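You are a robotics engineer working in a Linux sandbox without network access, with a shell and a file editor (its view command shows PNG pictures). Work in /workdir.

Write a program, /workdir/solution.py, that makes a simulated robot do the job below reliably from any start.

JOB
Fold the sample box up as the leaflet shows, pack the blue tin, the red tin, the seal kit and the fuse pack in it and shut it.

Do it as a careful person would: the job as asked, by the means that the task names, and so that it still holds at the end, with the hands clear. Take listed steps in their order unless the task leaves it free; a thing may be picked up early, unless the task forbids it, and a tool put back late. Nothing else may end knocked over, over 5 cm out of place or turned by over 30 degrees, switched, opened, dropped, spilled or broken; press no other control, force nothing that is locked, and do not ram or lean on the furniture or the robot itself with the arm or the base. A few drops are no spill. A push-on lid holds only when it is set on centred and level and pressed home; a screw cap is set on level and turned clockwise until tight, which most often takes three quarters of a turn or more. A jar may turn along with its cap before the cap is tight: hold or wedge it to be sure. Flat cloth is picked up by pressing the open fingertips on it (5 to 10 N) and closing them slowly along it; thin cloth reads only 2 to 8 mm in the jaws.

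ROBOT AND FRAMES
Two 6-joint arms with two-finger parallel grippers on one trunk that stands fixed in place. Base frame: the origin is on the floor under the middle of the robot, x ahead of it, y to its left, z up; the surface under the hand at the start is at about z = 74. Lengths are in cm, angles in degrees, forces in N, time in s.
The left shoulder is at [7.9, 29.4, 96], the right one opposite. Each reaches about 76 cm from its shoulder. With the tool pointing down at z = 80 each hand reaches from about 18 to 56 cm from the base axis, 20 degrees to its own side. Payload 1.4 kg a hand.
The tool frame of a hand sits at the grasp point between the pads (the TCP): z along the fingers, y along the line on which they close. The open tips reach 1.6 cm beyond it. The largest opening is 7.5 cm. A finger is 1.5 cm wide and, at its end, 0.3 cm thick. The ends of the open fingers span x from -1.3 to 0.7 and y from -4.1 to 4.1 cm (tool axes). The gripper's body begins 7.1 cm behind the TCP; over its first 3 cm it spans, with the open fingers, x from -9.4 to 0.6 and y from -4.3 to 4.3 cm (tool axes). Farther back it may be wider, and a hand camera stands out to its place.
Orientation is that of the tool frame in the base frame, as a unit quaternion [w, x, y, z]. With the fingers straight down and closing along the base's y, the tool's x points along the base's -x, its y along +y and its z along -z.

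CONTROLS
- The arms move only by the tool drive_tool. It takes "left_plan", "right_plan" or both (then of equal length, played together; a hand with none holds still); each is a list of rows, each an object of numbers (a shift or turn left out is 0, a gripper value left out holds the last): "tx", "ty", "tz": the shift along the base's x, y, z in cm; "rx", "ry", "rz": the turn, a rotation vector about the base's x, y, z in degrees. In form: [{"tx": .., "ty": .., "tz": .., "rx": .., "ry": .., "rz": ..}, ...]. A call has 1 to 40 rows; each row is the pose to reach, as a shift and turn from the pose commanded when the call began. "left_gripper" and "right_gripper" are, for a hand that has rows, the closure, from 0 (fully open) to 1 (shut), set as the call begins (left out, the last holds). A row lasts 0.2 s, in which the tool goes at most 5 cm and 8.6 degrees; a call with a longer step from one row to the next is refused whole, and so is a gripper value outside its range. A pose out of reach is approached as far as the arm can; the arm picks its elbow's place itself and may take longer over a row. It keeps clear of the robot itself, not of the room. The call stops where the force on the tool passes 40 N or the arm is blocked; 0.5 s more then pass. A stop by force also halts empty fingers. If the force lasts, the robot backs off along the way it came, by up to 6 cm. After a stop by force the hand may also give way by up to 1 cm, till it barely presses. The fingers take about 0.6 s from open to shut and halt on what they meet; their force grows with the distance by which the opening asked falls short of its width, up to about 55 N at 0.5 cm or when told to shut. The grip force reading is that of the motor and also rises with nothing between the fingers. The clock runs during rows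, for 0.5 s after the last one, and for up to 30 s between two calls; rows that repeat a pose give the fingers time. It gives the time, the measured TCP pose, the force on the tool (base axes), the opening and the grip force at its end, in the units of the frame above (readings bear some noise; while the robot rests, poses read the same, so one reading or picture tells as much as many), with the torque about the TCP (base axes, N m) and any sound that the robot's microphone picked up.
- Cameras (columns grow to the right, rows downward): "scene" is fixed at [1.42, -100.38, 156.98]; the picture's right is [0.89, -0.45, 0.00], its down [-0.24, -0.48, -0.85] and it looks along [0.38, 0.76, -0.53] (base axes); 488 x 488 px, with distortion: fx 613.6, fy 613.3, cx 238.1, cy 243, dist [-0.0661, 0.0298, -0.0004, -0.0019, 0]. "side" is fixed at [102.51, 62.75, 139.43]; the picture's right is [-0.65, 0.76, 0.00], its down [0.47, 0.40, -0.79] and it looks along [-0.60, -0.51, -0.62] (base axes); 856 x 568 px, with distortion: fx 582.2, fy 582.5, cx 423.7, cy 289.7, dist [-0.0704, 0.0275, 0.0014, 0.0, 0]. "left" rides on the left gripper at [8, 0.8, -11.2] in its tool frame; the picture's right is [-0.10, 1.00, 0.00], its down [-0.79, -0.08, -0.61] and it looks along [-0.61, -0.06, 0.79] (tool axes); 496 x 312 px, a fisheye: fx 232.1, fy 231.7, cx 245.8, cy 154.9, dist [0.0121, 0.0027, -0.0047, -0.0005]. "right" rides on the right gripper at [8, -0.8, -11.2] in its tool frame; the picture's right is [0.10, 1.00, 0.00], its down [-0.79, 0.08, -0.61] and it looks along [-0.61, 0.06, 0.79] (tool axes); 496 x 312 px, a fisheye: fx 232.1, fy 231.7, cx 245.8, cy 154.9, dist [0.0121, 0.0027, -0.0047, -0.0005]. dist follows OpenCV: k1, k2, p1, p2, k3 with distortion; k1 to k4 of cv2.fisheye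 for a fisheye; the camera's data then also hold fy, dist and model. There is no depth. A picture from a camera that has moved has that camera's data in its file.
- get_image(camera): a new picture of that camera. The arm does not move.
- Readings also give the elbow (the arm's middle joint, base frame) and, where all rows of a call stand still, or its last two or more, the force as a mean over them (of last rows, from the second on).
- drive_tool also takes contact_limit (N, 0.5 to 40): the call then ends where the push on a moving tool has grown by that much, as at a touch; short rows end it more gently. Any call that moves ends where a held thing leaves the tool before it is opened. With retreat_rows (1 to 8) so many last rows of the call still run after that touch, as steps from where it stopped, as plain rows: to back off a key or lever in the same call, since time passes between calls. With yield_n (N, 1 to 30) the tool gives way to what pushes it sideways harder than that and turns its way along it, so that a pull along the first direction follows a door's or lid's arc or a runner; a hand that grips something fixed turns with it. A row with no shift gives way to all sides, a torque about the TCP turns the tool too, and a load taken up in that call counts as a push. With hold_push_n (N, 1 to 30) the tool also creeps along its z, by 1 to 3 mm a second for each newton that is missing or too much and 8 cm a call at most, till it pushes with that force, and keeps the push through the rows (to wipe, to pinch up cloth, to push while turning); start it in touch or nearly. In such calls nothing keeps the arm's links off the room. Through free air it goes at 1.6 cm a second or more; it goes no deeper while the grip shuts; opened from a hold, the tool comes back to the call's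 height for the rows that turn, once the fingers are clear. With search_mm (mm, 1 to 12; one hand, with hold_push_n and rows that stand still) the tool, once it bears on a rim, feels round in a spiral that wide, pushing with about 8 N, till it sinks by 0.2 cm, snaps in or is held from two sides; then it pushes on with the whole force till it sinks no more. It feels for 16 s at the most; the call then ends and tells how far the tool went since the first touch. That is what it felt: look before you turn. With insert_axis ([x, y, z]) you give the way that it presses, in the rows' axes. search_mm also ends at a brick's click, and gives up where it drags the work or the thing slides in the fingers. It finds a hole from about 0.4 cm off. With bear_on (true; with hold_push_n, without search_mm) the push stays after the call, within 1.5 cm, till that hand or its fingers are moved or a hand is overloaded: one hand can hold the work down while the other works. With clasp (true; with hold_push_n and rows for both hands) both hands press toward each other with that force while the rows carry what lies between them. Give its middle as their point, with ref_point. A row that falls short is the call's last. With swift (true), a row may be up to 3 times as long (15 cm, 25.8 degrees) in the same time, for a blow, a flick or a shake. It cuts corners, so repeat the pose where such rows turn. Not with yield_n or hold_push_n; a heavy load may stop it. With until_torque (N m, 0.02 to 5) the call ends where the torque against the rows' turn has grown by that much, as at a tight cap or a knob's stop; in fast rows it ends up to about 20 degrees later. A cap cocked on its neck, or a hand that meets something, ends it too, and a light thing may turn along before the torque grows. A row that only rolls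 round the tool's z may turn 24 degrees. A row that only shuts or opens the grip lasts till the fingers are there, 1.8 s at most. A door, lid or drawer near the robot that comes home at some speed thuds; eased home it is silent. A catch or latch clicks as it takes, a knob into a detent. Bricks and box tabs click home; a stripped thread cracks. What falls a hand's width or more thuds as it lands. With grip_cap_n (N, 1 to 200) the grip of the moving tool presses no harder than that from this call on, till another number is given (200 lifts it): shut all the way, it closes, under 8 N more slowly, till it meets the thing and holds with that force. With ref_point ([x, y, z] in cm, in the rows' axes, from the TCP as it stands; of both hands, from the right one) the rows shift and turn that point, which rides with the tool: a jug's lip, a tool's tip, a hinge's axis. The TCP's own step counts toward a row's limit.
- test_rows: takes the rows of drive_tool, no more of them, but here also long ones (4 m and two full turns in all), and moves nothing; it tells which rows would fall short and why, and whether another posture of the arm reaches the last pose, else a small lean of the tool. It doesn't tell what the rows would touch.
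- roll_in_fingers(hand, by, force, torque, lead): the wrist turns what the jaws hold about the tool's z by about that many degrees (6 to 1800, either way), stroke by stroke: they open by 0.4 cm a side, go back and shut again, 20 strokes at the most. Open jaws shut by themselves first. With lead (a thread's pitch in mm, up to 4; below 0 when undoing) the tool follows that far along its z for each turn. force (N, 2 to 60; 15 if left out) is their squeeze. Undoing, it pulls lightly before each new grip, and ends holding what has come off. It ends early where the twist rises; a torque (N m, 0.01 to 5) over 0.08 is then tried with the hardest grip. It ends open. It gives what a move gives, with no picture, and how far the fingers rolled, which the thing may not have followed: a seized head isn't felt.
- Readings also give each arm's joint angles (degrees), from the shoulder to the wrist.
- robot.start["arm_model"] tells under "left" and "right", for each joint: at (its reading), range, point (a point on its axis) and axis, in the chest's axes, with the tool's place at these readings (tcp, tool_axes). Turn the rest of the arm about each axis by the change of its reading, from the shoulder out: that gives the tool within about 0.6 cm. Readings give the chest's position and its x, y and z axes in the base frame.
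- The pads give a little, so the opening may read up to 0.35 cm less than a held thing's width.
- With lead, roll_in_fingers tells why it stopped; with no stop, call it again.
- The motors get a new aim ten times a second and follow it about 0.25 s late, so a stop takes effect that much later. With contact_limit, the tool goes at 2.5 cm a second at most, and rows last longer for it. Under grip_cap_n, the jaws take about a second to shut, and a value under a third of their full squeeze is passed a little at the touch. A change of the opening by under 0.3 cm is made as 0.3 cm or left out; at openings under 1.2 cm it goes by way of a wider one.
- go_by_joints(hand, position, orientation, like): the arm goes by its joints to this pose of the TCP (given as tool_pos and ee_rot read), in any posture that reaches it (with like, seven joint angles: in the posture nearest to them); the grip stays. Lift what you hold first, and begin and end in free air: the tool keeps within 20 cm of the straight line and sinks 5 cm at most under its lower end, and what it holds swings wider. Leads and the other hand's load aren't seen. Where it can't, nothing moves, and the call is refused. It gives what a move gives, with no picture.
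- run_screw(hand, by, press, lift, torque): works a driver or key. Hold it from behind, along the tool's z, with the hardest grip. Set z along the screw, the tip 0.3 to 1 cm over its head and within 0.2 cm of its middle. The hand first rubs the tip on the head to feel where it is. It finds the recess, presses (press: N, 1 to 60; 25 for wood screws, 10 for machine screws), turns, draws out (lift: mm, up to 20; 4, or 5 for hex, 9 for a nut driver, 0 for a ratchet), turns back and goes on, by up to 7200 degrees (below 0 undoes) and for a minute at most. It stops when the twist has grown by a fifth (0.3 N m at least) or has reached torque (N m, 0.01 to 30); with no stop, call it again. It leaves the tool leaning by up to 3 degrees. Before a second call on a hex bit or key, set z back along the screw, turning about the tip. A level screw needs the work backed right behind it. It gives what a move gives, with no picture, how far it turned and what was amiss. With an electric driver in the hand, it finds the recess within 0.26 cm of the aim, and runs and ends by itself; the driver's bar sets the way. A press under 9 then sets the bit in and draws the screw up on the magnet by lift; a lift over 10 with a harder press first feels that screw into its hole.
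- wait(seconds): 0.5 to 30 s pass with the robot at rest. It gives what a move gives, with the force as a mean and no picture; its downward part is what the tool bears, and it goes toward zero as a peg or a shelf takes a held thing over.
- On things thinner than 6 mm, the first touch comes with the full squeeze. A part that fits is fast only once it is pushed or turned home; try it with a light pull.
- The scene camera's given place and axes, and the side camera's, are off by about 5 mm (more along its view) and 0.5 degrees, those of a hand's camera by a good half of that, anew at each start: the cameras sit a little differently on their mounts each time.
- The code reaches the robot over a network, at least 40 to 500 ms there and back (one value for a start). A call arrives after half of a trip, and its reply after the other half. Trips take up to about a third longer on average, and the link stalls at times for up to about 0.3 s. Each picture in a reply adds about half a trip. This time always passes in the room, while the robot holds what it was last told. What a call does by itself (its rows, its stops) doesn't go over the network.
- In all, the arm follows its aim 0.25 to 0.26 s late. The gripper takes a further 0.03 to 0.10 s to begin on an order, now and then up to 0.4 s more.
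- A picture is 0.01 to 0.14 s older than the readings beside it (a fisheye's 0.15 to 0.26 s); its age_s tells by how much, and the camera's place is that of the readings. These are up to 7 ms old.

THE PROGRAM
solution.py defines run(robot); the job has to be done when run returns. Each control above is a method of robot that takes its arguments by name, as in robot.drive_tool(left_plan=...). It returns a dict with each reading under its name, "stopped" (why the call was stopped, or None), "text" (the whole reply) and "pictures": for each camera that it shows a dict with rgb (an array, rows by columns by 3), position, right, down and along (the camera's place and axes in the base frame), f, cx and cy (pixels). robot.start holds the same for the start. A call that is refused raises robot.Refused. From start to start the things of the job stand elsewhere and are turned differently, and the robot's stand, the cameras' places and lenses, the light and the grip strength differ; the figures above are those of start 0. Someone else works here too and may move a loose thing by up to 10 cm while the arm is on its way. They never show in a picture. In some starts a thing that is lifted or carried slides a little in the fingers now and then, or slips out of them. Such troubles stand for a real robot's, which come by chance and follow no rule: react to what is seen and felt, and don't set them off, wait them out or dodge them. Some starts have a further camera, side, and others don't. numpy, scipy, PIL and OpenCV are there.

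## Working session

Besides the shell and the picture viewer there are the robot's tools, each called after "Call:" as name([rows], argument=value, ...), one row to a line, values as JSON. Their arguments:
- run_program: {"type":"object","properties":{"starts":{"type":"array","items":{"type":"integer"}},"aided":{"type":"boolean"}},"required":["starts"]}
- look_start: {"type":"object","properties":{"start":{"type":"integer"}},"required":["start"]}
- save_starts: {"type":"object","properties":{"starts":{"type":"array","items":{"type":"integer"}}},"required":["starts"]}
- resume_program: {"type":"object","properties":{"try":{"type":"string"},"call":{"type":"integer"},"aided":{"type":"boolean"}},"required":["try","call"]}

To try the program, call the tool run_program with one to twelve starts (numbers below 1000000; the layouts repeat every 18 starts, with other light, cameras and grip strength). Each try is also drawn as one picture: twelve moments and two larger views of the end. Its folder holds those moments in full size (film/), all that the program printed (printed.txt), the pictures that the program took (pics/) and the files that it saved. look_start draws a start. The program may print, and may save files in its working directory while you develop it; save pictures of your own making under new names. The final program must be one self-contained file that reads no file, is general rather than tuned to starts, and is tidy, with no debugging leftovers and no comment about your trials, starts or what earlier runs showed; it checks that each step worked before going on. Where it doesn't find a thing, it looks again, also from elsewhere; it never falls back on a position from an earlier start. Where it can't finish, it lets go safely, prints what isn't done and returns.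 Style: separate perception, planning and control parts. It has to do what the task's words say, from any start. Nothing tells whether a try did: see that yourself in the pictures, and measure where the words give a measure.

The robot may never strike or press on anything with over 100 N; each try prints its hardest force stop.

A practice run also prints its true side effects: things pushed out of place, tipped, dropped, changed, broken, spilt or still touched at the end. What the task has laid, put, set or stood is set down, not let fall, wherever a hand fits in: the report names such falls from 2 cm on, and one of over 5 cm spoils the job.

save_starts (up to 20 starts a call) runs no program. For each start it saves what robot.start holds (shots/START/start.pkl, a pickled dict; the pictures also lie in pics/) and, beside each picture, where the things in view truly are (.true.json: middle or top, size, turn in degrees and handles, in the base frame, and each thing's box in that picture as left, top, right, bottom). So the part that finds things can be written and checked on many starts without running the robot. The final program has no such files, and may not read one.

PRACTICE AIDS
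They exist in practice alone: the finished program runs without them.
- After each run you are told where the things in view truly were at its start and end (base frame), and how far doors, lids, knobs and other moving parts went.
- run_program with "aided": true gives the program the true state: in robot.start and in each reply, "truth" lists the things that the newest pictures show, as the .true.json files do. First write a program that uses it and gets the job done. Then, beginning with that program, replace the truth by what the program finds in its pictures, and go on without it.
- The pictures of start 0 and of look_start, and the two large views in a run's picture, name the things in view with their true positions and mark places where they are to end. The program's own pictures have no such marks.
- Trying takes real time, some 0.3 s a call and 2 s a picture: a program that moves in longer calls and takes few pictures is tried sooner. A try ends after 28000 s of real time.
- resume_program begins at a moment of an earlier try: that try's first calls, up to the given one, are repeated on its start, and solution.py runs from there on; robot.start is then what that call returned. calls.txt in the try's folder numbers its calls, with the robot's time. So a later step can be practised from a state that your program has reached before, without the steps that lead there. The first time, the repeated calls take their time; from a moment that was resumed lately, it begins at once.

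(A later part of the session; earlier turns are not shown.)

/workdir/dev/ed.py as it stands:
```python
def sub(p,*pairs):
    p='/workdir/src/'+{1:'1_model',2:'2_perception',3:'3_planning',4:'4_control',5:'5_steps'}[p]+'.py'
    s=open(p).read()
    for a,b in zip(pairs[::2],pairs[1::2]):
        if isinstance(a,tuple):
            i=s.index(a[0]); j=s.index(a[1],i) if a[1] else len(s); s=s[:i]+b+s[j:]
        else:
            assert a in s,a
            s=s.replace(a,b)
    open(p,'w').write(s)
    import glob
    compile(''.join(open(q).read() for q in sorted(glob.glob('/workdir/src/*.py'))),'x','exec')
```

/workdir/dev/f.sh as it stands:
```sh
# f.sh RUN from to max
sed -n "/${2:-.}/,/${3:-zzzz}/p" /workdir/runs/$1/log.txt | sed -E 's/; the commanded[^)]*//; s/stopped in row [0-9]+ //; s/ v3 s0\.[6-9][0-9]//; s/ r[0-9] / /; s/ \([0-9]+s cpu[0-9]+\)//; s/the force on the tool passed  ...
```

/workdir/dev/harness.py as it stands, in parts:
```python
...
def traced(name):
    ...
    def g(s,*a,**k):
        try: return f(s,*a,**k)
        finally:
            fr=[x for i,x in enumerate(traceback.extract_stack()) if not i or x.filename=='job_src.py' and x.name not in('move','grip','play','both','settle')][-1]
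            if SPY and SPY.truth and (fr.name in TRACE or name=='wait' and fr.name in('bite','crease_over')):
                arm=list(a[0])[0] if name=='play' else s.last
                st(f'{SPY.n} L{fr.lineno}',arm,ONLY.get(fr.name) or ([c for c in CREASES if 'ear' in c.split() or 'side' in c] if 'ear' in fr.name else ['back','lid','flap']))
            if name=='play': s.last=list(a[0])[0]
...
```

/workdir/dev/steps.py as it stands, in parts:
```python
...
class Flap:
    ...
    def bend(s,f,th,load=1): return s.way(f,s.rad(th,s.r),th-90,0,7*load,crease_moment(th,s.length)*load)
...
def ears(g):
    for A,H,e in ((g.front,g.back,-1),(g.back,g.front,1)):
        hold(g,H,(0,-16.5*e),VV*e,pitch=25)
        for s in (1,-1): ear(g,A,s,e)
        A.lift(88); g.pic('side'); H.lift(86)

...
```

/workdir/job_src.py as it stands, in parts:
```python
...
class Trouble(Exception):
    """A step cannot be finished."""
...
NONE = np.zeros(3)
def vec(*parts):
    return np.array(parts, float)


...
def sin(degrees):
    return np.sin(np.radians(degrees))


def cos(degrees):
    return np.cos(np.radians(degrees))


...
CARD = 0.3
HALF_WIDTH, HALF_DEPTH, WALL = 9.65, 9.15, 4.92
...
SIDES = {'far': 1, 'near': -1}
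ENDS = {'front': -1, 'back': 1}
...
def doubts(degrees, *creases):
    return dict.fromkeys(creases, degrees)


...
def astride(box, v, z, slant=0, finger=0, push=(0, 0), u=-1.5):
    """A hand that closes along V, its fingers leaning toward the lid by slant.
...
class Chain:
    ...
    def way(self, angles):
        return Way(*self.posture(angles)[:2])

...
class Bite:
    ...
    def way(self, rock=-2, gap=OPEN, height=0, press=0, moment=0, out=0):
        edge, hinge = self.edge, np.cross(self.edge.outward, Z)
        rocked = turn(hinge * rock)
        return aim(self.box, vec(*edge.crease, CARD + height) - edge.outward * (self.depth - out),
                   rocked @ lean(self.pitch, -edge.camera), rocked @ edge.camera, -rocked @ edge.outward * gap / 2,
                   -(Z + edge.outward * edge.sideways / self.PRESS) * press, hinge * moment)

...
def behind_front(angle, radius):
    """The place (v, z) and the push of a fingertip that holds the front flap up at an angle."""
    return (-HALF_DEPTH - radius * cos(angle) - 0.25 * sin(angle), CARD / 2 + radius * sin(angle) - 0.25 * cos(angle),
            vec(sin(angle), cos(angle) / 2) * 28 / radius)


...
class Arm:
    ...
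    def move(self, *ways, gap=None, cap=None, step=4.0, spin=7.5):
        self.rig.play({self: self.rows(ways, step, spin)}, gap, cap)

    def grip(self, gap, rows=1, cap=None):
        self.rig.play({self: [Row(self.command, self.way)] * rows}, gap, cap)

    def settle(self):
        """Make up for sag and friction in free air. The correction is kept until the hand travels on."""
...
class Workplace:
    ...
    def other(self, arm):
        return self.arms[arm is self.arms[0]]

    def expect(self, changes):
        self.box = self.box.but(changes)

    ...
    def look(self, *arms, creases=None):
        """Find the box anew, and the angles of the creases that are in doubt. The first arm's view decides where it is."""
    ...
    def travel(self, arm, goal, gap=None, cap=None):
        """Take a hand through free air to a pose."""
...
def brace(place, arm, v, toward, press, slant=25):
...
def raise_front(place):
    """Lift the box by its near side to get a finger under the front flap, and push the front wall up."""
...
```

```bash
cd /workdir; grep -n "heard" runs/110_start7/log.txt | cut -c1-150;  sh dev/f.sh 110_start7 " 45[3-9] L" "== ck10" 16 150 | tail -16; for s in 1 2 5 6; do echo "--- $s"; sh dev/f.sh 110_start$s "== ck8" "== ck9" 45 130 | sed -E 's/ F\[[^]]*\]//; s/ r \[[-0-9.]+ / [/'; done
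```

```text
105: TEXT 448 752.1 ['heard: click, click']
--- 1
== ck8 n386 t579 raise the front wall (36.5,-3.4,-5) f49 t1 i1 fs 79 ffe 82 fbe 81 ns 84 nfe 83 nbe 84
 394 [-11.3 6.4] d[-0.1 0.3 0.3] g5.88 f90 t4 i3 ffe 91 nfe 90 fs 78
 395 [-10.4 6.7] d[-0.2 0.6 0.3] g5.88 f93 t11 i9 ffe 103 nfe 110 fs 78
 396 [-9.5 6.4] d[-0.2 0.4 0.5] g5.90 f94 t20 i13 ffe 108 nfe 119 fs 78
 397 [-8.7 5.5] d[-0.1 0.4 0.5] g5.93 f94 t39 i13 ffe 108 nfe 115 fs 78
 398 [-13.1 7.3] d[-0.3 0 -0.1] g5.90 f76 t20 i3 ffe 86 nfe 86 fs 78
 399 [-10.6 6.3] d[-0.3 -1.1 -0.3] g5.88 f92 t29 i6 ffe 100 nfe 102 fs 78
 400 [-9.5 5.1] d[-0.2 -1 0.1] g5.91 f93 t56 i11 ffe 108 nfe 109 fs 80
 401 [-9.3 4.6] d[-0.3 -1.1 1 ] g5.91 f93 t62 i14 ffe 111 nfe 111 fs 82
 402 [-9.3 4.4] d[-0.3 -1 1.8] g5.91 f93 t65 i14 ffe 112 nfe 112 fs 83
 403 [-9 4.9] d[-0.3 -1 2.6] g5.03 f92 t68 i14 ffe 112 nfe 112 fs 84
 404 [-9.1 4.9] d[-0.3 -0.5 2.5] g5.05 f92 t70 i14 ffe 112 nfe 112 fs 85
 405 [-9.2 4.3] d[-0.1 -0.2 1.9] g5.09 f91 t85 i13 ffe 112 nfe 112 fs 92
 406 [-8.7 4.5] d[-0.3 -0.8 3 ] g4.22 f91 t86 i13 ffe 111 nfe 111 fs 92
 407 [-8.7 4.5] d[-0.2 -0.3 3 ] g4.25 f91 t86 i13 ffe 110 nfe 110 fs 92
 408 [-8.9 4.5] d[-0 0 3] g4.28 f91 t86 i13 ffe 110 nfe 110 fs 92
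 409 [-8.2 4.5] d[-0.2 0.8 3.1] g2.44 f91 t87 i13 ffe 109 nfe 109 fs 92
 410 [-8.2 4.5] d[-0.2 0.8 3.1] g2.43 f91 t87 i13 ffe 109 nfe 109 fs 92
 411 [-9 4.9] d[-0.1 -0 3.5] g0.00 f91 t83 ffe 97 nfe 97 fs 90
PRINT 411 roll the front wall over: the inner wall does not lie against the front wall (36.5,-3.4,-5) f91 t83 fs 90 ffe 97 fbe 81 
 right [-9 4.9] d[-0.1 -0 3.5] g0.00 x 36
 left l [-1.5 4.9 0.5] d[-0.4 0.5 0.2] g0.03 x 36
 look 423 e(1.3,0.6,1) at(36.7,-1.0,-5) f51/53 t19/51 i43/0
 look 427 v1 s0.64 e(1.1,0.1,2) at(36.7,-1.0,-5)
 431 [-11.6 6.5] d[-0.2 0.4 0.4] g5.78 f64 t52 i1 ffe 84 nfe 85 fs 80
 432 [-10.4 6.8] d[-0.1 1.1 0.4] g5.76 f72 t56 i1 ffe 85 nfe 86 fs 80
 433 [-9.7 6.2] d[-0 0.7 0.3] g5.78 f72 t66 i3 ffe 85 nfe 86 fs 80
 434 [-9.4 5 ] d[-0 0.2 0 ] g5.79 f72 t78 i6 ffe 88 nfe 86 fs 81
 435 [-13.6 7.2] d[-0.1 0 -0.1] g5.78 f56 t52 i2 ffe 82 nfe 83 fs 81
 436 [-10.5 6.5] d[-0.2 -0.5 -0.1] g5.78 f70 t69 i3 ffe 85 nfe 85 fs 80
 437 [-9.5 5.1] d[-0.2 -0.5 0.1] g5.79 f75 t81 i8 ffe 95 nfe 93 fs 82
 438 [-9.3 3.9] d[-0.1 -0.6 0.3] g5.81 f76 t94 i11 ffe 98 nfe 95 fs 90
 439 [-9.2 3.7] d[-0.1 -0.4 1.1] g5.80 f77 t92 i14 ffe 99 nfe 96 fs 90
 440 [-8.8 4.3] d[-0.2 -0.2 1.9] g5.00 f78 t90 i18 ffe 99 nfe 96 fs 91
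 441 [-8.9 4.2] d[-0 0.2 1.8] g5.04 f78 t89 i21 ffe 99 nfe 96 fs 91
 442 [-9 4.1] d[-0.1 0.6 1.7] g5.06 f78 t86 i24 ffe 99 nfe 96 fs 92
 443 [-8.4 4.1] d[-0.2 0 2.6] g4.26 f80 t82 i32 ffe 99 nfe 96 fs 92
 444 [-8.5 4.1] d[0 0.4 2.6] g4.29 f80 t81 i33 ffe 99 nfe 96 fs 92
 445 [-8.6 4 ] d[-0 0.9 2.5] g4.30 f81 t80 i36 ffe 99 nfe 97 fs 92
 TEXT 446 678.8 ['(right hand): LEFT
 anchor 447 right 0.8s [0 -0 0] 
 448 [-8.9 2.6] d[-0.1 0.5 1.2] g1.27 f89 t75 i96 ffe 90 nfe 90 fs 88
 449 [-8.8 2.6] d[-0.1 0.6 1.2] g1.27 f89 t75 i96 ffe 90 nfe 90 fs 88
 450 [-8.9 2.6] d[-0.1 0.5 1.2] g1.10 f90 t70 i104 ffe 91 nfe 91 fs 88
== ck9 n450 t683 roll the front wall over (36.7,-1.1,-5) f90 t70 i104 fs 88 ffe 91 fbe 81 ns 88 nfe 91 nbe 83
--- 2
== ck8 n409 t600 raise the front wall (35.4,-3.2,-4) f47 t1 i1 fs 80 ffe 82 fbe 82 ns 86 nfe 84 nbe 83
 look 412 v1 s0.76 e(0.2,0.3,1) at(35.4,-3.2,-4)
 416 [-11.7 6.3] d[0 0.3 0.2] g5.89 f90 t3 i3 ffe 90 nfe 90 fs 79
 417 [-10.7 6.8] d[-0 0.6 0.3] g5.87 f92 t11 i9 ffe 98 nfe 105 fs 79
 418 [-9.9 6.4] d[-0 0.4 0.6] g5.89 f93 t20 i13 ffe 103 nfe 118 fs 79
 419 [-9.1 5.6] d[0.1 0.4 0.6] g5.91 f93 t38 i13 ffe 104 nfe 115 fs 79
 420 [-13.5 7.2] d[-0.3 -0 -0.1] g5.89 f75 t19 i3 ffe 86 nfe 87 fs 79
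 421 [-10.9 6.4] d[-0.2 -1 -0.2] g5.87 f91 t28 i6 ffe 96 nfe 99 fs 79
 422 [-9.8 5.2] d[-0.1 -0.9 0.1] g5.91 f92 t56 i11 ffe 105 nfe 108 fs 81
 423 [-9.6 4.7] d[-0.1 -1 1.1] g5.91 f92 t62 i14 ffe 107 nfe 107 fs 83
 424 [-9.6 4.5] d[-0.1 -0.8 1.9] g5.91 f92 t62 i18 ffe 107 nfe 107 fs 83
 425 [-9.3 4.9] d[-0.1 -0.8 2.6] g5.01 f92 t63 i26 ffe 107 nfe 107 fs 84
 426 [-9.3 4.8] d[-0.1 -0.3 2.4] g5.04 f91 t66 i26 ffe 107 nfe 107 fs 86
 427 [-9.5 4.7] d[0.1 -0 2.4] g5.06 f91 t68 i26 ffe 107 nfe 107 fs 86
 428 [-8.2 3.4] d[-0.1 0.2 1.9] g4.23 f91 t83 i40 ffe 98 nfe 98 fs 92
 429 [-9 1.4] d[0.1 -0.2 -0.1] g4.26 f90 t98 i54 ffe 91 nfe 91 fs 90
 430 [-8.6 1.3] d[0.2 0.7 -0.1] g2.30 f89 t96 i64 ffe 90 nfe 90 fs 90
 431 [-8.8 1.3] d[0.2 0.6 -0.1] g2.07 f89 t88 i75 ffe 90 nfe 90 fs 89
 432 [-9.2 1.4] d[0.2 0.2 -0 ] g0.85 f90 t71 i109 ffe 90 nfe 90 fs 88
== ck9 n432 t636 roll the front wall over (35.4,-3.2,-4) f90 t71 i109 fs 88 ffe 90 fbe 82 ns 88 nfe 90 nbe 83
--- 5
== ck8 n427 t684 raise the front wall (34.6,-3.8,-4) f49 t1 i1 fs 79 ffe 81 fbe 80 ns 84 nfe 84 nbe 84
 434 [-10.8 6.3] d[0 0.4 0.2] g5.89 f91 t5 i4 ffe 91 nfe 90 fs 78
 435 [-10 6.7] d[-0 0.6 0.3] g5.86 f93 t12 i9 ffe 101 nfe 109 fs 78
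 436 [-9.2 6.4] d[-0 0.4 0.5] g5.89 f94 t19 i13 ffe 109 nfe 121 fs 77
 437 [-8.3 5.5] d[0 0.5 0.5] g5.92 f94 t37 i13 ffe 110 nfe 119 fs 77
 438 [-12.8 7.1] d[-0.3 -0 -0.2] g5.89 f76 t19 i3 ffe 86 nfe 86 fs 77
 439 [-10.2 6.3] d[-0.2 -1 -0.3] g5.86 f93 t27 i6 ffe 104 nfe 106 fs 77
 440 [-9.2 5.1] d[-0.1 -1 0.1] g5.89 f94 t56 i11 ffe 111 nfe 111 fs 79
 441 [-9 4.8] d[-0.1 -1.1 1.1] g5.89 f94 t62 i13 ffe 114 nfe 114 fs 81
 442 [-8.9 4.5] d[-0.2 -0.9 1.9] g5.89 f93 t65 i13 ffe 115 nfe 115 fs 82
 443 [-8.6 5.2] d[-0.2 -0.9 2.8] g5.02 f93 t68 i13 ffe 116 nfe 116 fs 83
 444 [-8.7 5.1] d[-0.1 -0.4 2.8] g5.06 f92 t70 i13 ffe 116 nfe 116 fs 84
 445 [-8.9 5 ] d[-0.1 -0.1 2.6] g5.09 f92 t72 i13 ffe 116 nfe 116 fs 85
 446 [-8.3 4.9] d[-0.2 -0.7 3.4] g4.19 f91 t85 i12 ffe 115 nfe 115 fs 92
 447 [-8.3 4.9] d[-0.1 -0.2 3.4] g4.22 f91 t85 i12 ffe 115 nfe 115 fs 92
 448 [-8.6 4.7] d[-0.2 0.1 3.2] g4.22 f91 t85 i12 ffe 115 nfe 115 fs 92
 449 [-7.7 4.8] d[-0.1 1 3.4] g2.50 f91 t86 i12 ffe 114 nfe 114 fs 92
 450 [-7.7 4.8] d[-0.1 0.9 3.4] g2.50 f91 t86 i12 ffe 113 nfe 113 fs 92
 451 [-8.5 5.1] d[-0.1 0.2 3.7] g0.00 f91 t86 i1 ffe 101 nfe 101 fs 91
PRINT 451 roll the front wall over: the inner wall does not lie against the front wall (34.6,-3.8,-4) f91 t86 i1 fs 91 ffe 101 fbe
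 right [-8.5 5.1] d[-0.1 0.2 3.7] g0.00 x 35
 left l [-0.1 5.4 0.6] d[-0.3 0.7 0.3] g0.06 x 35
 look 463 e(0.2,0.4,1) at(34.6,-1.7,-4) f52/54 t59/50 i141/1
 look 467 v1 s0.69 e(-0.1,-0.3,1) at(34.6,-1.7,-4)
 471 [-7 4.4] d[0.1 0.9 0.3] g5.79 f88 t74 i10 ffe 103 nfe 94 fs 84
 472 [-7.4 3.8] d[0.2 0.9 1.4] g4.99 f88 t92 i15 ffe 100 nfe 93 fs 92
 473 [-7.6 3.7] d[0.3 1.3 1.3] g5.02 f88 t90 i19 ffe 99 nfe 92 fs 92
 474 [-7.8 3.3] d[0.3 1.5 1 ] g5.06 f88 t86 i30 ffe 97 nfe 91 fs 92
 475 [-8.2 1 ] d[0 -0.1 -0.5] g4.26 f88 t92 i64 ffe 90 nfe 90 fs 89
 476 [-8.1 1 ] d[0.1 1.1 -0.4] g2.21 f89 t89 i73 ffe 90 nfe 90 fs 89
 477 [-8.4 1 ] d[0.1 0.8 -0.4] g1.60 f89 t75 i95 ffe 90 nfe 90 fs 88
 478 [-8.7 1 ] d[0.2 0.4 -0.4] g0.86 f90 t69 i111 ffe 90 nfe 90 fs 88
== ck9 n478 t776 roll the front wall over (34.6,-1.8,-4) f90 t69 i111 fs 88 ffe 90 fbe 80 ns 88 nfe 90 nbe 83
--- 6
== ck8 n370 t627 raise the front wall (34.3,-2.5,-3) f48 t1 i1 fs 82 ffe 82 fbe 83 ns 84 nfe 84 nbe 84
 377 [-11.5 6.3] d[-0.1 0.3 0.2] g5.63 f90 t3 i2 ffe 90 nfe 90 fs 81
 378 [-10.7 6.6] d[0 0.5 0.2] g5.63 f92 t11 i8 ffe 104 nfe 107 fs 81
 379 [-9.9 6.2] d[0 0.3 0.4] g5.63 f93 t21 i12 ffe 111 nfe 117 fs 81
 380 [-9.1 5.4] d[0.1 0.3 0.4] g5.67 f93 t40 i12 ffe 111 nfe 113 fs 81
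 381 [-13.4 7.2] d[-0.1 -0 -0.1] g5.63 f74 t21 i3 ffe 86 nfe 86 fs 81
 382 [-10.8 6.4] d[-0.1 -1 -0.2] g5.63 f91 t30 i6 ffe 95 nfe 95 fs 81
 383 [-9.7 5.3] d[-0.1 -0.9 0.2] g5.65 f92 t55 i12 ffe 104 nfe 104 fs 81
 384 [-9.6 4.9] d[-0.1 -1.1 1.2] g5.67 f92 t53 i23 ffe 105 nfe 105 fs 82
 385 [-9.5 4.5] d[-0.1 -0.9 2 ] g5.65 f92 t50 i35 ffe 104 nfe 104 fs 82
 386 [-9.4 5 ] d[-0.1 -1 2.6] g5.04 f92 t52 i39 ffe 104 nfe 104 fs 83
 387 [-9.4 4.9] d[-0.1 -0.5 2.6] g5.08 f92 t53 i40 ffe 104 nfe 104 fs 84
 388 [-9.5 4.8] d[0.1 -0.2 2.5] g5.10 f92 t54 i41 ffe 104 nfe 104 fs 84
 389 [-8.6 1.2] d[-0.2 -0.3 -0.3] g4.28 f89 t96 i52 ffe 90 nfe 90 fs 90
 390 [-8.8 1.2] d[-0.1 0.5 -0.2] g2.27 f89 t92 i69 ffe 90 nfe 90 fs 90
 391 [-8.8 1.2] d[-0.1 0.5 -0.2] g1.97 f89 t84 i81 ffe 90 nfe 90 fs 89
 392 [-9.2 1.2] d[-0.1 0.1 -0.2] g0.84 f90 t71 i109 ffe 90 nfe 90 fs 88
== ck9 n392 t666 roll the front wall over (34.3,-2.5,-3) f90 t71 i109 fs 88 ffe 90 fbe 83 ns 88 nfe 90 nbe 84
```

```bash
cd /workdir; for s in 1 5; do echo "--- $s"; sh dev/f.sh 110_start$s "== ck3" "== ck8" 60 140 | grep -v "^ [0-9]* [lr] " | grep -v anchor| sed -E 's/ at\([^)]*\)//'; done; for s in 2 6 7; do grep -E "^== ck[5678] " runs/110_start$s/log.txt | sed -E 's/\([0-9]+s cpu[0-9]+\)//' | cut -c1-120; done
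```

```text
--- 1
== ck3 n91 t130 make room (33.1,-12.1,4) 
 look 96 v1 s0.89 e(1.3,-0.0,1)
 look 111 e(1.3,0.1,1) ns -0/0
 look 125 e(1.3,0.0,1) ns 14/15
 look 139 e(1.2,0.2,1) ns 35/36
 look 154 e(1.3,0.2,1) ns 78/77 nfe -2/-0 nbe -0/-0
 look 169 e(1.3,0.1,1) ns 84/83 nfe -1/1 nbe 1/1
== ck4 n169 t246 raise the near side (42.1,-5.1,3) ns 83 nfe 1 nbe 1
 look 199 e(1.3,-0.0,1) fs 0/0
 look 214 e(1.3,0.0,1) fs 10/10
 look 228 e(1.2,0.1,1) fs 24/24
 look 241 e(1.3,-0.0,1) fs 56/56
 look 255 e(1.1,0.0,1) fs 83/81 ffe -1/1 fbe 1/1
== ck5 n255 t376 raise the far side (34.9,-3.3,-7) fs 81 ffe 1 fbe 1 ns 83 nfe 1 nbe 1
 look 278 e(1.2,0.2,0) ffe -1/1
 look 290 e(1.2,0.2,0) ffe 39/82
PRINT 290 fold the front ears in: the far front ear does not stay in (37.2,-3.8,-7) fs 81 ffe 82 fbe 1 ns 83 nfe 1 nbe 1
 right r [3 -9.5 7.4] d[-0.2 -0.2 -0.6] F[1 -1 3] g2.53 x 37
 left l [-1.7 16.9 0.3] d[-0.6 0.7 0 ] F[1 0 -16] g0.03 x 37
 look 299 e(1.2,0.4,0) ffe 81/82 nfe 0/1
 look 312 e(1.3,0.4,0) nfe -1/1
 look 324 e(1.2,0.4,1) nfe 80/83
== ck6 n325 t489 fold the front ears in (37.1,-3.8,-7) f1 back -1 lid 1 fs 81 ffe 82 ns 83 nfe 83 nbe 1
 look 335 e(1.1,0.3,1) fbe 0/0
 look 348 e(1.0,0.3,1) fbe 85/82
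 look 354 e(1.1,0.3,1) nbe -4/1
 look 366 e(1.1,0.2,1) nbe 80/84
== ck7 n367 t551 fold the back ears in (36.9,-3.8,-6) fs 81 ffe 82 fbe 81 ns 84 nfe 83 nbe 84
 look 386 e(1.1,0.1,1) f51/49
== ck8 n386 t579 raise the front wall (36.5,-3.4,-5) f49 t1 i1 fs 79 ffe 82 fbe 81 ns 84 nfe 83 nbe 84
--- 5
== ck3 n75 t107 make room (45.0,7.1,-4) 
 look 109 e(-0.2,-0.2,1) ns 0/0
 look 123 e(-0.2,-0.1,1) ns 16/16
 look 137 e(-0.3,-0.1,1) ns 36/38
 look 152 e(-0.3,-0.1,1) ns 72/72 nfe -3/-1 nbe -1/-1
 look 167 e(-0.2,-0.1,1) ns 83/83 nfe -5/-3 nbe -3/-3
== ck4 n167 t253 raise the near side (41.0,-4.1,0) ns 83 nfe -3 nbe -3
 look 185 e(-0.1,-0.1,1) fs 0/0
 look 200 e(-0.0,-0.0,0) fs 8/8
 look 214 e(-0.1,-0.0,0) fs 22/24
 look 228 e(-0.0,-0.1,0) fs 35/37
 look 244 e(-0.2,-0.1,0) fs 75/74 ffe -2/0 fbe -0/0
 TEXT 252 399.8 ['(right hand): LEFT
 look 261 e(-0.3,-0.0,0) fs 80/78 ffe -1/1 fbe 0/1
 look 266 e(-0.2,-0.3,0) fs 80/78 ffe -1/1 fbe 0/1
 TEXT 274 432.0 ['(right hand): LEFT
 look 283 e(-0.6,-0.3,1) fs 84/80 ffe -4/-3 fbe -2/-3
 look 287 e(-0.2,-0.4,1) fs 82/80 ffe -4/-3 fbe -3/-3
== ck5 n287 t448 raise the far side (30.1,-2.8,-10) fs 80 ffe -3 fbe -3 ns 83 nfe -3 nbe -3
 look 320 e(-0.1,-0.2,1) ffe -4/-3
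 look 332 e(-0.1,-0.3,-0) ffe 59/81
PRINT 332 fold the front ears in: the far front ear does not stay in (35.5,-4.3,-7) fs 81 ffe 81 fbe -3 ns 83 nfe -3 nbe -3
 right r [4.3 -8.9 7.3] d[-0.3 -0.3 -0.7] F[-3 -3 2] g2.53 x 36
 left l [-0.4 17.5 0.5] d[-0.5 0.6 0.2] F[1 -1 -18] g0.00 x 36
 look 341 e(0.1,0.0,0) ffe 80/81 nfe -4/-3
 look 354 e(0.1,-0.0,0) nfe -4/-3
 look 366 e(-0.1,-0.1,0) nfe 83/84
== ck6 n367 t587 fold the front ears in (35.3,-4.3,-7) f1 back -1 lid 1 fs 81 ffe 81 fbe -3 ns 84 nfe 84 nbe -3
 look 371 v1 s0.67 e(-0.5,-0.2,0)
 look 377 e(-0.2,-0.1,0) fbe -4/-3
 look 389 e(-0.5,-0.1,1) fbe 80/80
 look 395 e(-0.4,-0.0,1) nbe -7/-3
 look 407 e(-0.3,-0.1,1) nbe 82/84
== ck7 n408 t654 fold the back ears in (34.9,-4.2,-6) fs 81 ffe 81 fbe 80 ns 84 nfe 84 nbe 84
 look 427 e(-0.2,-0.2,-0) f51/49
== ck8 n427 t684 raise the front wall (34.6,-3.8,-4) f49 t1 i1 fs 79 ffe 81 fbe 80 ns 84 nfe 84 nbe 84
== ck5 n289 t418  raise the far side (31.3,-1.9,-9) fs 82 ffe -5 fbe -5 ns 84 nfe -7 nbe -7
== ck6 n349 t511  fold the front ears in (35.9,-3.7,-7) fs 82 ffe 82 fbe -5 ns 85 nfe 83 nbe -7
== ck7 n390 t573  fold the back ears in (35.8,-3.7,-6) fs 82 ffe 82 fbe 82 ns 86 nfe 83 nbe 83
== ck8 n409 t600  raise the front wall (35.4,-3.2,-4) front 47 top 1 inner 1 fs 80 ffe 82 fbe 82 ns 86 nfe 84 nbe 83
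== ck5 n268 t454  raise the far side (35.0,-3.0,-4) fs 84 ffe -4 fbe -4 ns 83 nfe 1 nbe 1
== ck6 n310 t527  fold the front ears in (34.9,-3.0,-5) back -1 lid 1 fs 84 ffe 82 fbe -4 ns 83 nfe 84 nbe 1
== ck7 n351 t596  fold the back ears in (34.8,-3.0,-4) fs 84 ffe 82 fbe 83 ns 84 nfe 84 nbe 84
== ck8 n370 t627  raise the front wall (34.3,-2.5,-3) front 48 top 1 inner 1 fs 82 ffe 82 fbe 83 ns 84 nfe 84 nbe 84
== ck5 n285 t446  raise the far side (35.7,-3.1,-3) fs 83 ffe 1 fbe 1 ns 85 nfe -7 nbe -7
== ck6 n326 t511  fold the front ears in (35.5,-3.2,-4) front 1 back -1 lid 1 fs 83 ffe 82 fbe 1 ns 85 nfe 84 nbe -7
== ck7 n369 t578  fold the back ears in (35.4,-3.2,-4) fs 83 ffe 82 fbe 83 ns 86 nfe 84 nbe 84
== ck8 n389 t609  raise the front wall (35.3,-2.6,-2) front 47 top 1 inner 1 fs 81 ffe 82 fbe 83 ns 86 nfe 84 nbe 84
```

```bash
cd /workdir; cat dev/lk.py | head -30; python3 dev/lk.py 110_start1 290; cat src/2_perception.py | sed -n 1,250p
```

```text
"""lk.py run n [n..]: draw looks with the fitted (green) and true (red) outlines"""
import sys; sys.path.insert(0,'/workdir/dev')
import os; os.chdir('/tmp/w')
from harness import *
def load(path):
    d=pickle.load(open(path,'rb')); views=[]; ims=[]
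    for pos,axes,slack,raw in d['cams']:
        raw=dict(raw,rgb=cv2.imdecode(raw['rgb'],1)[...,::-1].copy()); v=View(raw,(1,1)); v.position,v.axes,v.slack=pos,axes,slack; views.append(v); ims.append(raw['rgb'])
    return d,views,ims
def draw(im,v,box,col,s=1):
    for o in box.outlines(): cv2.polylines(im,[np.int32(v.project(o)*s*16)],True,col,1,cv2.LINE_AA,4)
if __name__=='__main__':
    out=[]
    for n in sys.argv[2:]:
        n,_,which=n.partition(':')
        d,views,ims=load(glob.glob(f'/workdir/runs/{sys.argv[1]}*/looks/{n}.pkl')[0])
        for i,(v,im) in enumerate(zip(views,ims)):
            if which and str(i) not in which: continue
            im=im.copy(); draw(im,v,Box(d['after']),(0,255,0))
            if im.shape[0]!=312:
                p=v.project(np.vstack(Box(d['after']).outlines())); c=(p.min(0)+p.max(0))/2; s=min(2.2,300/np.ptp(p[:,1]),480/np.ptp(p[:,0]))
                im=cv2.warpAffine(im,np.array([[s,0,248-s*c[0]],[0,s,156-s*c[1]]]),(496,312))
            cv2.putText(im,n,(4,16),0,.5,(255,0,0)); out.append(im)
    while len(out)%2 and len(out)>1: out.append(out[0]*0)
    cv2.imwrite('/tmp/w/a.png',(np.vstack([np.hstack(out[i:i+2]) for i in range(0,len(out),2)]))[...,::-1])
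# =============================================================================
# Perception
# =============================================================================

class View:
    """A picture with its camera, and what each pixel seems to show.

    slack tells how far the camera's place (cm) and direction (degrees) may be off.
    """

    def __init__(self, picture, slack):
        self.lens = {key: picture[key] for key in ('f', 'fy', 'cx', 'cy', 'dist', 'model')}
        self.position = np.array(picture['position'], float)
        self.axes = np.array([picture[key] for key in ('right', 'down', 'along')], float).T
        self.slack = np.repeat(slack, 3)
        rgb = cv2.GaussianBlur(picture['rgb'].astype(np.float32), (0, 0), 0.7)
        red, green, blue = np.log(rgb + 8).transpose(2, 0, 1)
        warmth, greenness, value = red - blue, green - (red + blue) / 2, rgb.max(2)
        bluish = (abs(warmth + 0.33) < 0.2) & (abs(greenness - 0.02) < 0.06) & (value > 80)
        table = [np.median(a[bluish]) for a in (warmth, greenness, value)] if bluish.sum() > 1500 else (-0.3, 0.02, 170)
        self.warmth, self.greenness, self.value = warmth - table[0], greenness - table[1], value / table[2]
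        shade = np.clip(self.warmth - 0.8, 0, 0.5)
        self.card = (self.value > 0.4 - 0.6 * shade) & (self.warmth > 0.5) & (abs(self.greenness - 0.05 - shade / 4) < 0.11)
        self.table = (self.value > 0.4) & (abs(self.warmth) < 0.2) & (abs(self.greenness) < 0.06)
        bare = self.table | (self.value > 0.15) & (self.warmth < 0.08)
        self.lit = (self.value > 0.4) | self.card | bare
        self.label = (self.value > 1) & (abs(self.warmth - 0.35) < 0.2)
        self.contrast = (rgb[..., 0] - rgb[..., 2]) / table[2]
        self.card_votes = (1.3 * self.card - 0.7 * bare - 0.3 * self.lit).astype(np.float32)[::2, ::2].copy()

    def moved(self, step):
        view = copy.copy(self)
        view.position, view.axes = self.position + step[:3], turn(step[3:]) @ self.axes
        return view

    def project(self, points):
        x, y, z = np.moveaxis((points - self.position) @ self.axes, -1, 0)
        k = self.lens['dist']
        if self.lens['model'] == 'fisheye':
            r = np.hypot(x, y) + 1e-9
            angle = np.arctan2(r, z)
            a2 = np.minimum(angle ** 2, 2.2)
            scale = angle * (1 + a2 * (k[0] + a2 * (k[1] + a2 * (k[2] + a2 * k[3])))) / r
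            a, b = x * scale, y * scale
        else:
            x, y = x / np.maximum(z, 1), y / np.maximum(z, 1)
            r2 = x * x + y * y
            scale = 1 + r2 * (k[0] + r2 * (k[1] + r2 * k[4]))
            a = x * scale + 2 * k[2] * x * y + k[3] * (r2 + 2 * x * x)
            b = y * scale + k[2] * (r2 + 2 * y * y) + 2 * k[3] * x * y
        return np.clip(np.stack([self.lens['f'] * a + self.lens['cx'], self.lens['fy'] * b + self.lens['cy']], -1), -9e3, 9e3)

    def from_above(self, image, height):
        """An image of this view laid over the grid of the table, as if all it shows were at that height."""
        return sample(image, self.project(GRID + Z * height))

    def cover(self, outlines, scale=1):
        """The pixels that these outlines cover."""
        pixels = np.split(self.project(np.vstack(outlines)) / scale, np.cumsum([len(o) for o in outlines])[:-1])
        return paint(self.lit[::scale, ::scale].shape, pixels)

    def colour(self, name):
        """The pixels that have the colour of a thing."""
        warmth, greenness = self.warmth, self.greenness
        return (self.value > 0.3) & {
            'blue tin': (warmth + 2 * greenness < -0.27) & (warmth < -0.08),
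            'red tin': (warmth > 0.5) & (greenness < -0.1),
            'seal kit': (greenness > 0.13) & (warmth < 0.55) & (warmth + greenness > 0.25),
            'fuse pack': (warmth > 0.55) & (greenness > 0.02)}[name]


CELL = 0.5
GRID = np.stack(np.meshgrid(np.arange(8, 90, CELL), np.arange(-72, 72, CELL), [TABLE], indexing='ij'), -1)[:, :, 0]


def on_grid(points):
    """Column and row of places on the grid of the table."""
    return (np.asarray(points)[..., 1::-1] - GRID[0, 0, 1::-1]) / CELL


def sample(image, pixels):
    pixels = np.asarray(pixels, np.float32)
    flat = pixels if pixels.ndim == 3 else pixels.reshape(1, -1, 2)
    return cv2.remap(image.astype(np.float32), flat[..., 0], flat[..., 1], cv2.INTER_LINEAR).reshape(pixels.shape[:-1])


def paint(shape, polygons):
    mask = np.zeros(shape, np.uint8)
    for polygon in polygons:
        cv2.fillPoly(mask, [np.round(polygon * 16).astype(np.int32)], 1, shift=4)
    return mask


def cells_under(outlines):
    return paint(GRID.shape[:2], [on_grid(outline) for outline in outlines])


def distance_to(mask):
    """For each cell of the grid, how far the nearest cell of a mask is."""
    return cv2.distanceTransform(np.uint8(mask == 0), cv2.DIST_L2, 5) * CELL


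def climb(state, score, steps, halvings=3):
    """Pattern search for the state with the best score."""
    best = score(state)
    for level in range(halvings + 1):
        for _ in range(12):
            before = best
            for name, step in steps.items():
                for sign in (1, -1):
                    other = state.but({name: state[name] + sign * step / 2 ** level})
                    value = score(other)
                    if value > best:
                        state, best = other, value
                        break
            if best == before:
                break
    return state, best


# --- the box -----------------------------------------------------------------

Fit = namedtuple('Fit', 'box doubt moves information support')


def doubts(degrees, *creases):
    return dict.fromkeys(creases, degrees)


def overlap(box, views):
    """How well the box covers the card in the views."""
    outlines = box.outlines()
    return sum(cv2.sumElems(view.card_votes * view.cover(outlines, 2))[0] for view in views)


def search_box(box, views, spread):
    """Coarse search for the place and for the angles that are in doubt; spread gives the doubt of each."""
    def score(other):
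        return overlap(other, views) - 3 * sum(((other[name] - box[name]) / spread[name]) ** 2 for name in spread)

    steps = {name: min(doubt, 4 if name in 'xy' else 8) for name, doubt in spread.items()}
    found = climb(box, score, {name: step for name, step in steps.items() if name not in CREASES}, 2)[0]
    for name in 2 * [name for name in CREASES if spread.get(name, 0) > 8]:
        angles = box[name] + np.arange(-2.5 * spread[name], 2.5 * spread[name], 5)
        least = -60 if 'ear' in name.split() else -3
        found = max([found] + [found.but({name: a}) for a in angles if least < a < 130], key=score)
    return climb(found, score, steps, 2)[0]


def _edges():
    points, directions, panels = [], [], []
    for index, panel in enumerate(PANELS.values()):
        p, d = along_outline(panel.outline, 0.7)
        middle = (p + np.roll(p, -1, 0)) / 2
        points, directions, panels = points + [middle], directions + [d], panels + [index] * len(p)
    return np.vstack(points), np.vstack(directions), np.array(panels)


EDGE_POINTS, EDGE_DIRECTIONS, EDGE_PANELS = _edges()
Matches = namedtuple('Matches', 'points panels normals pixels expected')


def place_points(box, points, panels):
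    frames = box.panel_frames()
    axes, origins = np.array([f[0] for f in frames])[panels], np.array([f[1] for f in frames])[panels]
    return np.einsum('nij,nj->ni', axes, points) + origins


def match_outline(box, view, reach):
    """For points on the box's outline in a view, the nearby pixels where the card really ends."""
    def pixels_of(points):
        return view.project(place_points(box, points, EDGE_PANELS))

    middle = pixels_of(EDGE_POINTS)
    normals = unit(pixels_of(EDGE_POINTS + 0.1 * EDGE_DIRECTIONS) - middle)[:, ::-1] * [1, -1]
    covered = view.cover(box.outlines())
    ahead, behind = (sample(covered, middle + normals * side * 2.5) for side in (1, -1))
    normals *= np.where(ahead < behind, 1, -1)[:, None]
    face = np.sign(((pixels_of(EDGE_POINTS + Z * CARD / 2) - middle) * normals).sum(1))
    points = EDGE_POINTS + Z * CARD / 2 * face[:, None]
    pixels = pixels_of(points)
    free = (abs(ahead - behind) > 0.9) & (sample(covered, pixels + 5 * normals) < 0.1)
    keep = free & (sample(view.lit, pixels + 3 * normals) > 0.9) & (sample(view.lit, pixels - 3 * normals) > 0.9)
    points, panels, normals, pixels = points[keep], EDGE_PANELS[keep], normals[keep], pixels[keep]
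    if not keep.any():
        return Matches(points, panels, normals, pixels, 0)
    offsets = np.arange(-reach - 3, reach + 3.1, 0.5)
    line = pixels[:, None] + normals[:, None] * offsets[:, None]
    contrast, card, lit = (sample(image, line) for image in (view.contrast, view.card, view.lit))
    drop = contrast[:, 4:-8] - contrast[:, 8:-4]
    drop *= (card[:, :-12] > 0.5) & (card[:, 12:] < 0.5) & (lit[:, 12:] > 0.9) & (lit[:, 9:-3] > 0.9)
    best = np.clip((drop / (1 + 0.5 * (offsets[6:-6] / reach) ** 2)).argmax(1), 1, drop.shape[1] - 2)
    before, peak, after = (drop[np.arange(len(best)), best + i] for i in (-1, 0, 1))
    good = (peak > 0.08) & (peak >= np.maximum(before, after))
    shift = offsets[6:-6][best] + 0.25 * (before - after) / np.minimum(before - 2 * peak + after, -1e-6)
    return Matches(points[good], panels[good], normals[good], (pixels + normals * shift[:, None])[good], len(good))


def refine_box(box, views, spread, expected=None, reaches=(8, 5, 3, 3)):
    """Fit the box's outline to the views, letting each camera move within its slack."""
    names, count = list(spread), len(spread)
    stiffness = np.concatenate([list(spread.values())] + [view.slack for view in views]) ** -2.0
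    prior = np.r_[[(expected or box)[name] for name in names], np.zeros(6 * len(views))]
    state = np.r_[[box[name] for name in names], np.zeros(6 * len(views))]

    def unpack(state):
        return box.but(zip(names, state)), [v.moved(m) for v, m in zip(views, state[count:].reshape(-1, 6))]

    def misses(state):
        guess, cameras = unpack(state)
        return np.concatenate([((view.project(place_points(guess, m.points, m.panels)) - m.pixels) * m.normals).sum(1)
                               for view, m in zip(cameras, matches)])

    for reach in reaches:
        guess, cameras = unpack(state)
        matches = [match_outline(guess, view, reach) for view in cameras]
        miss = misses(state)
        slope = np.stack([(misses(state + 0.02 * e) - miss) / 0.02 for e in np.eye(len(state))], 1)
        for _ in range(4):
            weight = 0.5 / (1 + (miss * 4 / reach) ** 2)
            information = slope.T @ (slope * weight[:, None])
            step = np.linalg.solve(information + np.diag(stiffness), slope.T @ (weight * miss) + stiffness * (state - prior))
            state, miss = state - step, miss - slope @ step
    doubt = dict(zip(names, np.sqrt(np.diag(np.linalg.inv(information + np.diag(stiffness))))))
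    support = (abs(miss) < 1.5).sum() / max(40, sum(m.expected for m in matches))
    return Fit(unpack(state)[0], doubt, state[count:].reshape(-1, 6), information, support)


def fit_box(box, views, spread):
    """The best fit of the box, tried from several angles of each crease that is in great doubt."""
    fit = refine_box(search_box(box, views, spread), views, spread, box)
    for name in [name for name in CREASES if spread.get(name, 0) > 20]:
        starts = [fit.box.but({name: angle}) for angle in range(0, 121, 20) if 12 < abs(angle - fit.box[name]) < 2 * spread[name]]
        fits = [refine_box(start, views, spread, box) for start in starts]
        fit = max([fit] + fits, key=lambda other: other.support + 0.01 * (other is fit))
    return fit


def fit_camera(box, view):
    """How the camera of a view has to move so that the flat blank lies where it is seen."""
    seen, _ = climb(box, lambda other: overlap(other, [view]), {'x': 2, 'y': 2, 'yaw': 3}, 2)
    spin = vec(0, 0, box['yaw'] - seen['yaw'])
    shift = box.world(NONE) + turn(spin) @ (view.position - seen.world(NONE)) - view.position
    loose = view.moved(np.r_[shift, spin])
    loose.slack = np.repeat((2.0, 6.0), 3)
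    fit = refine_box(box, [loose], {}, reaches=(20, 14, 9, 6, 4, 3, 3))
    total = turn_of(turn(fit.moves[0, 3:]) @ turn(spin))
    return fit._replace(moves=np.r_[shift + fit.moves[0, :3], total])
```

View /tmp/w/a.png

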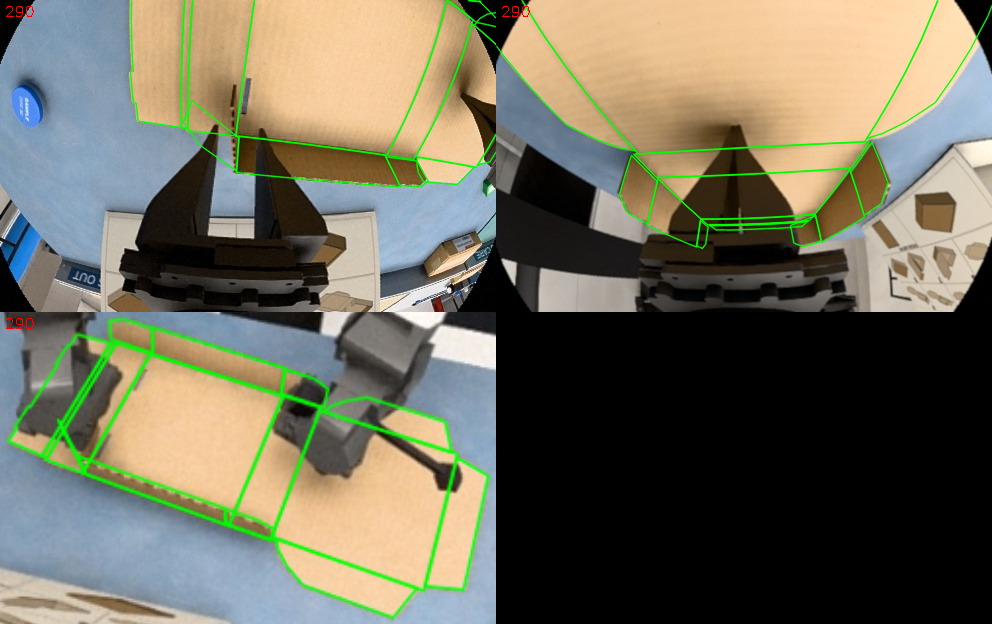

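```bash
cd /workdir; cat > /tmp/e.py <<'E'
import sys; sys.path.insert(0,'/workdir/dev')
from ed import sub
sub(3,"def on_lid(",'''def on_roll(front, fold, radius):
    """The place (v, z) and the push of a fingertip that folds the top over by an angle, with the front wall at another."""
    along, inward = vec(-cos(front + fold), sin(front + fold)), vec(sin(front + fold), cos(front + fold))
    hinge = vec(-HALF_DEPTH - WALL * cos(front), CARD / 2 + WALL * sin(front))
    return (*(hinge + along * radius - inward * 0.45), (inward - 0.2 * along) * 30 / radius)


def on_lid(''')
sub(5,("    arm.move(*[way(box, a, moment=0.08)","def fold_ears"),'''    arm.move(*[way(box, a, moment=0.08) for a in (*range(20, peak, 28), peak, peak) if a > angle])
    arm.move(way(box, (peak + rest) / 2), way(box, rest + 4))
    held = arm.gap > 0.08
    arm.grip(2.5)
    arm.move(way(box, rest + 4, 5))
    place.expect({name: rest})
    place.look(arm, place.other(arm), creases=doubts(25, name))
    if not held or place.box[name] < 30:
        raise Trouble(f'the {name} does not stay in')
    place.expect({name: rest})


''',
"""    name, inward, out = f'{side} {end} ear', -U * SIDES[side], V * ENDS[end]
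""","""    \"\"\"Fold an ear in. A front ear is left springing outward, so that it keeps close to the wall that rolls over it.\"\"\"
    name, inward, out = f'{side} {end} ear', -U * SIDES[side], V * ENDS[end]
    peak, rest = {'front': (130, 65), 'back': (161, 82)}[end]
""",
"if place.box[f'{side} {end} ear'] < 70:","if place.box[f'{side} {end} ear'] < 45:",
("def roll_front(place):","def click_home"),'''def roll_front(place):
    """Sweep the top and the inner wall over the ears and squeeze the inner wall against the front wall.

    A first sweep close to the wall breaks the crease of the top, which has to take most of the bend. The second one
    lets the front wall lean outward, since leaning inward it jams the sides and the ears.
    """
    arm = place.front

    def lead(v, z, push=(0, 0), slant=25, gap=5.8):
        return astride(place.box, v, z, slant, gap / 2, push)

    def sweep(front, fold, radius, slant, gap=5.8):
        arm.move(lead(*on_roll(front, fold, radius), slant, gap), gap=gap, step=0.5, spin=4)
        arm.settle()

    if place.box['front'] < 30:
        raise_front(place)
    brace(place, place.back, 4.5, -V, 20, 33)
    place.travel(arm, lead(-21, 8, slant=45), 5.8)
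    arm.move(lead(-17.5, 5.5, slant=45), *[lead(*behind_front(angle, 8), 45) for angle in (55, 72, 88)], step=1.5)
    for fold in (15, 35, 52):
        arm.move(lead(*on_roll(92, fold, 3.1), 35), step=0.5)
    arm.move(lead(-10, 8.4, slant=30), lead(-11.8, 8.8, slant=30), step=1)
    arm.settle()
    for front, fold, slant in ((78, 30, 28), (84, 42, 26), (84, 58, 24), (82, 74, 22), (82, 90, 20)):
        sweep(front, fold, 4.3, slant)
    for front, fold, slant, gap in ((84, 108, 14, 5.3), (85, 126, 8, 4.8), (86, 142, 2, 4.2)):
        sweep(front, fold, 4.4, slant, gap)
    arm.trim = NONE
    arm.move(lead(-8.4, 1.4, (0, -3), 0, 1), gap=0, cap=30, step=0.5, spin=3)
    arm.grip(0)
    arm.grip(0, cap=60)
    place.expect({'front': 90, 'top': 75, 'inner': 105, **{side + ' side': 88 for side in SIDES},
                  **{side + ' front ear': 90 for side in SIDES}})
    if not 0.5 < arm.gap < 1.4:
        raise Trouble('the inner wall does not lie against the front wall')


''')
E
python3 /tmp/e.py; sed -i "s/if not i or x.filename=='job_src.py' and x.name not in('move','grip','play','both','settle')/if not i or x.filename=='job_src.py' and x.name not in('move','grip','play','both','settle')/" dev/harness.py; sh dev/s.sh "'110_start5',5,9,trace=['roll_front','sweep']"
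```

```text
(no output)
```

Call:
resume_program(try="110_start5", call=287, aided=true)

```text
start 5: the program ran to its end; ended at 648 s after 126 calls; force stops 0; side effects: none; picture: runs/111_start5/film.png
truly, at the start (base frame, cm): sample box middle [45.0, 7.1, 74.1], turned -4.0 degrees; blue tin middle [54.8, -21.1, 74.9], turned 52.0 degrees; sample box inside top [45.1, 7.2, 74.3], turned -4.0 degrees; red tin middle [27.6, -34.6, 74.9], turned -11.0 degrees; seal kit middle [62.6, 45.1, 74.9], turned -60.0 degrees; fuse pack middle [38.7, 50.0, 74.9], turned 84.0 degrees; sample box left lid wing middle [35.8, 30.9, 74.1], turned to 0.0 degrees (shut 90.0, open 0.0); sample box lid flap middle [47.6, 40.3, 74.1], turned to 0.0 degrees (shut 90.0, open 0.0); sample box lid middle [46.8, 29.7, 74.1], turned to 0.0 degrees (shut 90.0, open 0.0); sample box left back ear middle [33.9, 19.5, 74.1], turned to 0.0 degrees (shut 90.0, open 0.0); sample box inner wall middle [43.7, -10.0, 74.1], turned to 0.0 degrees (shut 90.0, open 0.0); sample box wall top middle [43.9, -7.3, 74.1], turned to -0.0 degrees (shut 90.0, open 0.0)
truly, at the end (base frame, cm): sample box middle [34.9, -3.6, 74.2], turned -4.0 degrees; blue tin middle [52.1, -29.2, 74.9], turned 43.0 degrees; sample box inside top [34.9, -3.5, 74.3], turned -4.0 degrees; red tin middle [27.6, -34.6, 74.9], turned -11.0 degrees; seal kit middle [62.6, 45.1, 74.9], turned -60.0 degrees; fuse pack middle [38.7, 50.0, 74.9], turned 84.0 degrees; sample box left back ear middle [28.3, 5.9, 76.9], turned to 84.1 degrees (shut 90.0, open 0.0); sample box left side middle [25.0, -3.0, 76.6], turned to 83.7 degrees (shut 90.0, open 0.0); sample box inner wall middle [33.8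, -19.9, 76.3], turned to -0.6 degrees (shut 90.0, open 0.0); sample box wall top middle [34.0, -17.9, 74.4], turned to 43.9 degrees (shut 90.0, open 0.0); sample box back wall middle [35.6, 8.0, 74.2], turned to 0.0 degrees (shut 90.0, open 0.0); sample box front wall middle [34.1, -15.2, 74.2], turned to 0.1 degrees (shut 90.0, open 0.0); sample box left front ear middle [27.0, -13.2, 76.9], turned to 66.2 degrees (shut 90.0, open 0.0); sample box right front ear middle [41.6, -14.0, 77.0], turned to 68.8 degrees (shut 90.0, open 0.0); sample box right back ear middle [42.8, 5.1, 77.0], turned to 81.8 degrees (shut 90.0, open 0.0); sample box left lid wing middle [25.3, 20.1, 74.2], turned to 0.1 degrees (shut 90.0, open 0.0)
truly, parts that move: sample box left lid wing turns from 90 (shut) to 0 (open) degrees: 0 at the start, 0 to 0.1 on the way, 0.1 at the end; sample box lid flap turns from 90 (shut) to 0 (open) degrees: 0 at the start, 0 to 0 on the way, 0 at the end; sample box lid turns from 90 (shut) to 0 (open) degrees: 0 at the start, 0 to 1 on the way, 0 at the end; sample box left back ear turns from 90 (shut) to 0 (open) degrees: 0 at the start, -17.3 to 160.1 on the way, 84.1 at the end; sample box inner wall turns from 90 (shut) to 0 (open) degrees: 0 at the start, -0.6 to 13.6 on the way, -0.6 at the end; sample box wall top turns from 90 (shut) to 0 (open) degrees: -0 at the start, -0.2 to 43.9 on the way, 43.9 at the end; sample box left front ear turns from 90 (shut) to 0 (open) degrees: -0 at the start, -17.3 to 128.8 on the way, 66.2 at the end; sample box front wall turns from 90 (shut) to 0 (open) degrees: -0 at the start, -0.6 to 7.6 on the way, 0.1 at the end
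FAIL raise the front wall
```

```bash
cd /workdir; sh dev/f.sh 111_start5 . zzz 30 160
```

```text
 look 320 e(-0.2,-0.2,0) at(35.4,-4.2,-7) ffe -4/-3
 look 332 e(-0.2,-0.2,0) at(35.4,-4.2,-7) ffe 67/69
 look 337 e(-0.2,-0.2,0) at(35.4,-4.2,-7) nfe -4/-3
 look 347 e(-0.1,-0.2,0) at(35.4,-4.2,-7) nfe 66/66
== ck6 n348 t547 fold the front ears in (35.4,-4.2,-7) fs 81 ffe 69 fbe -3 ns 84 nfe 66 nbe -3
 look 353 v1 s0.68 e(-0.5,-0.3,0) at(35.4,-4.2,-7)
 look 359 e(-0.2,-0.2,0) at(35.4,-4.2,-7) fbe -4/-3
 look 371 e(-0.3,-0.1,1) at(35.2,-4.1,-6) fbe 83/82
 look 377 e(-0.3,-0.1,1) at(35.2,-4.1,-6) nbe -6/-3
 look 389 e(-0.3,-0.1,1) at(35.1,-4.1,-6) nbe 88/84
== ck7 n390 t615 fold the back ears in (35.1,-4.1,-6) fs 81 ffe 69 fbe 82 ns 84 nfe 66 nbe 84
 look 409 e(-0.1,-0.0,-0) at(34.9,-3.6,-4) f20/0
FAIL 7 raise the front wall n 409 Trouble('the front wall does not stay up') (34.9,-3.6,-4) t44 i-1 fs 81 ffe 69 fbe 82 ns 84 nfe 66 nbe 84
['raise_front:1696']
```

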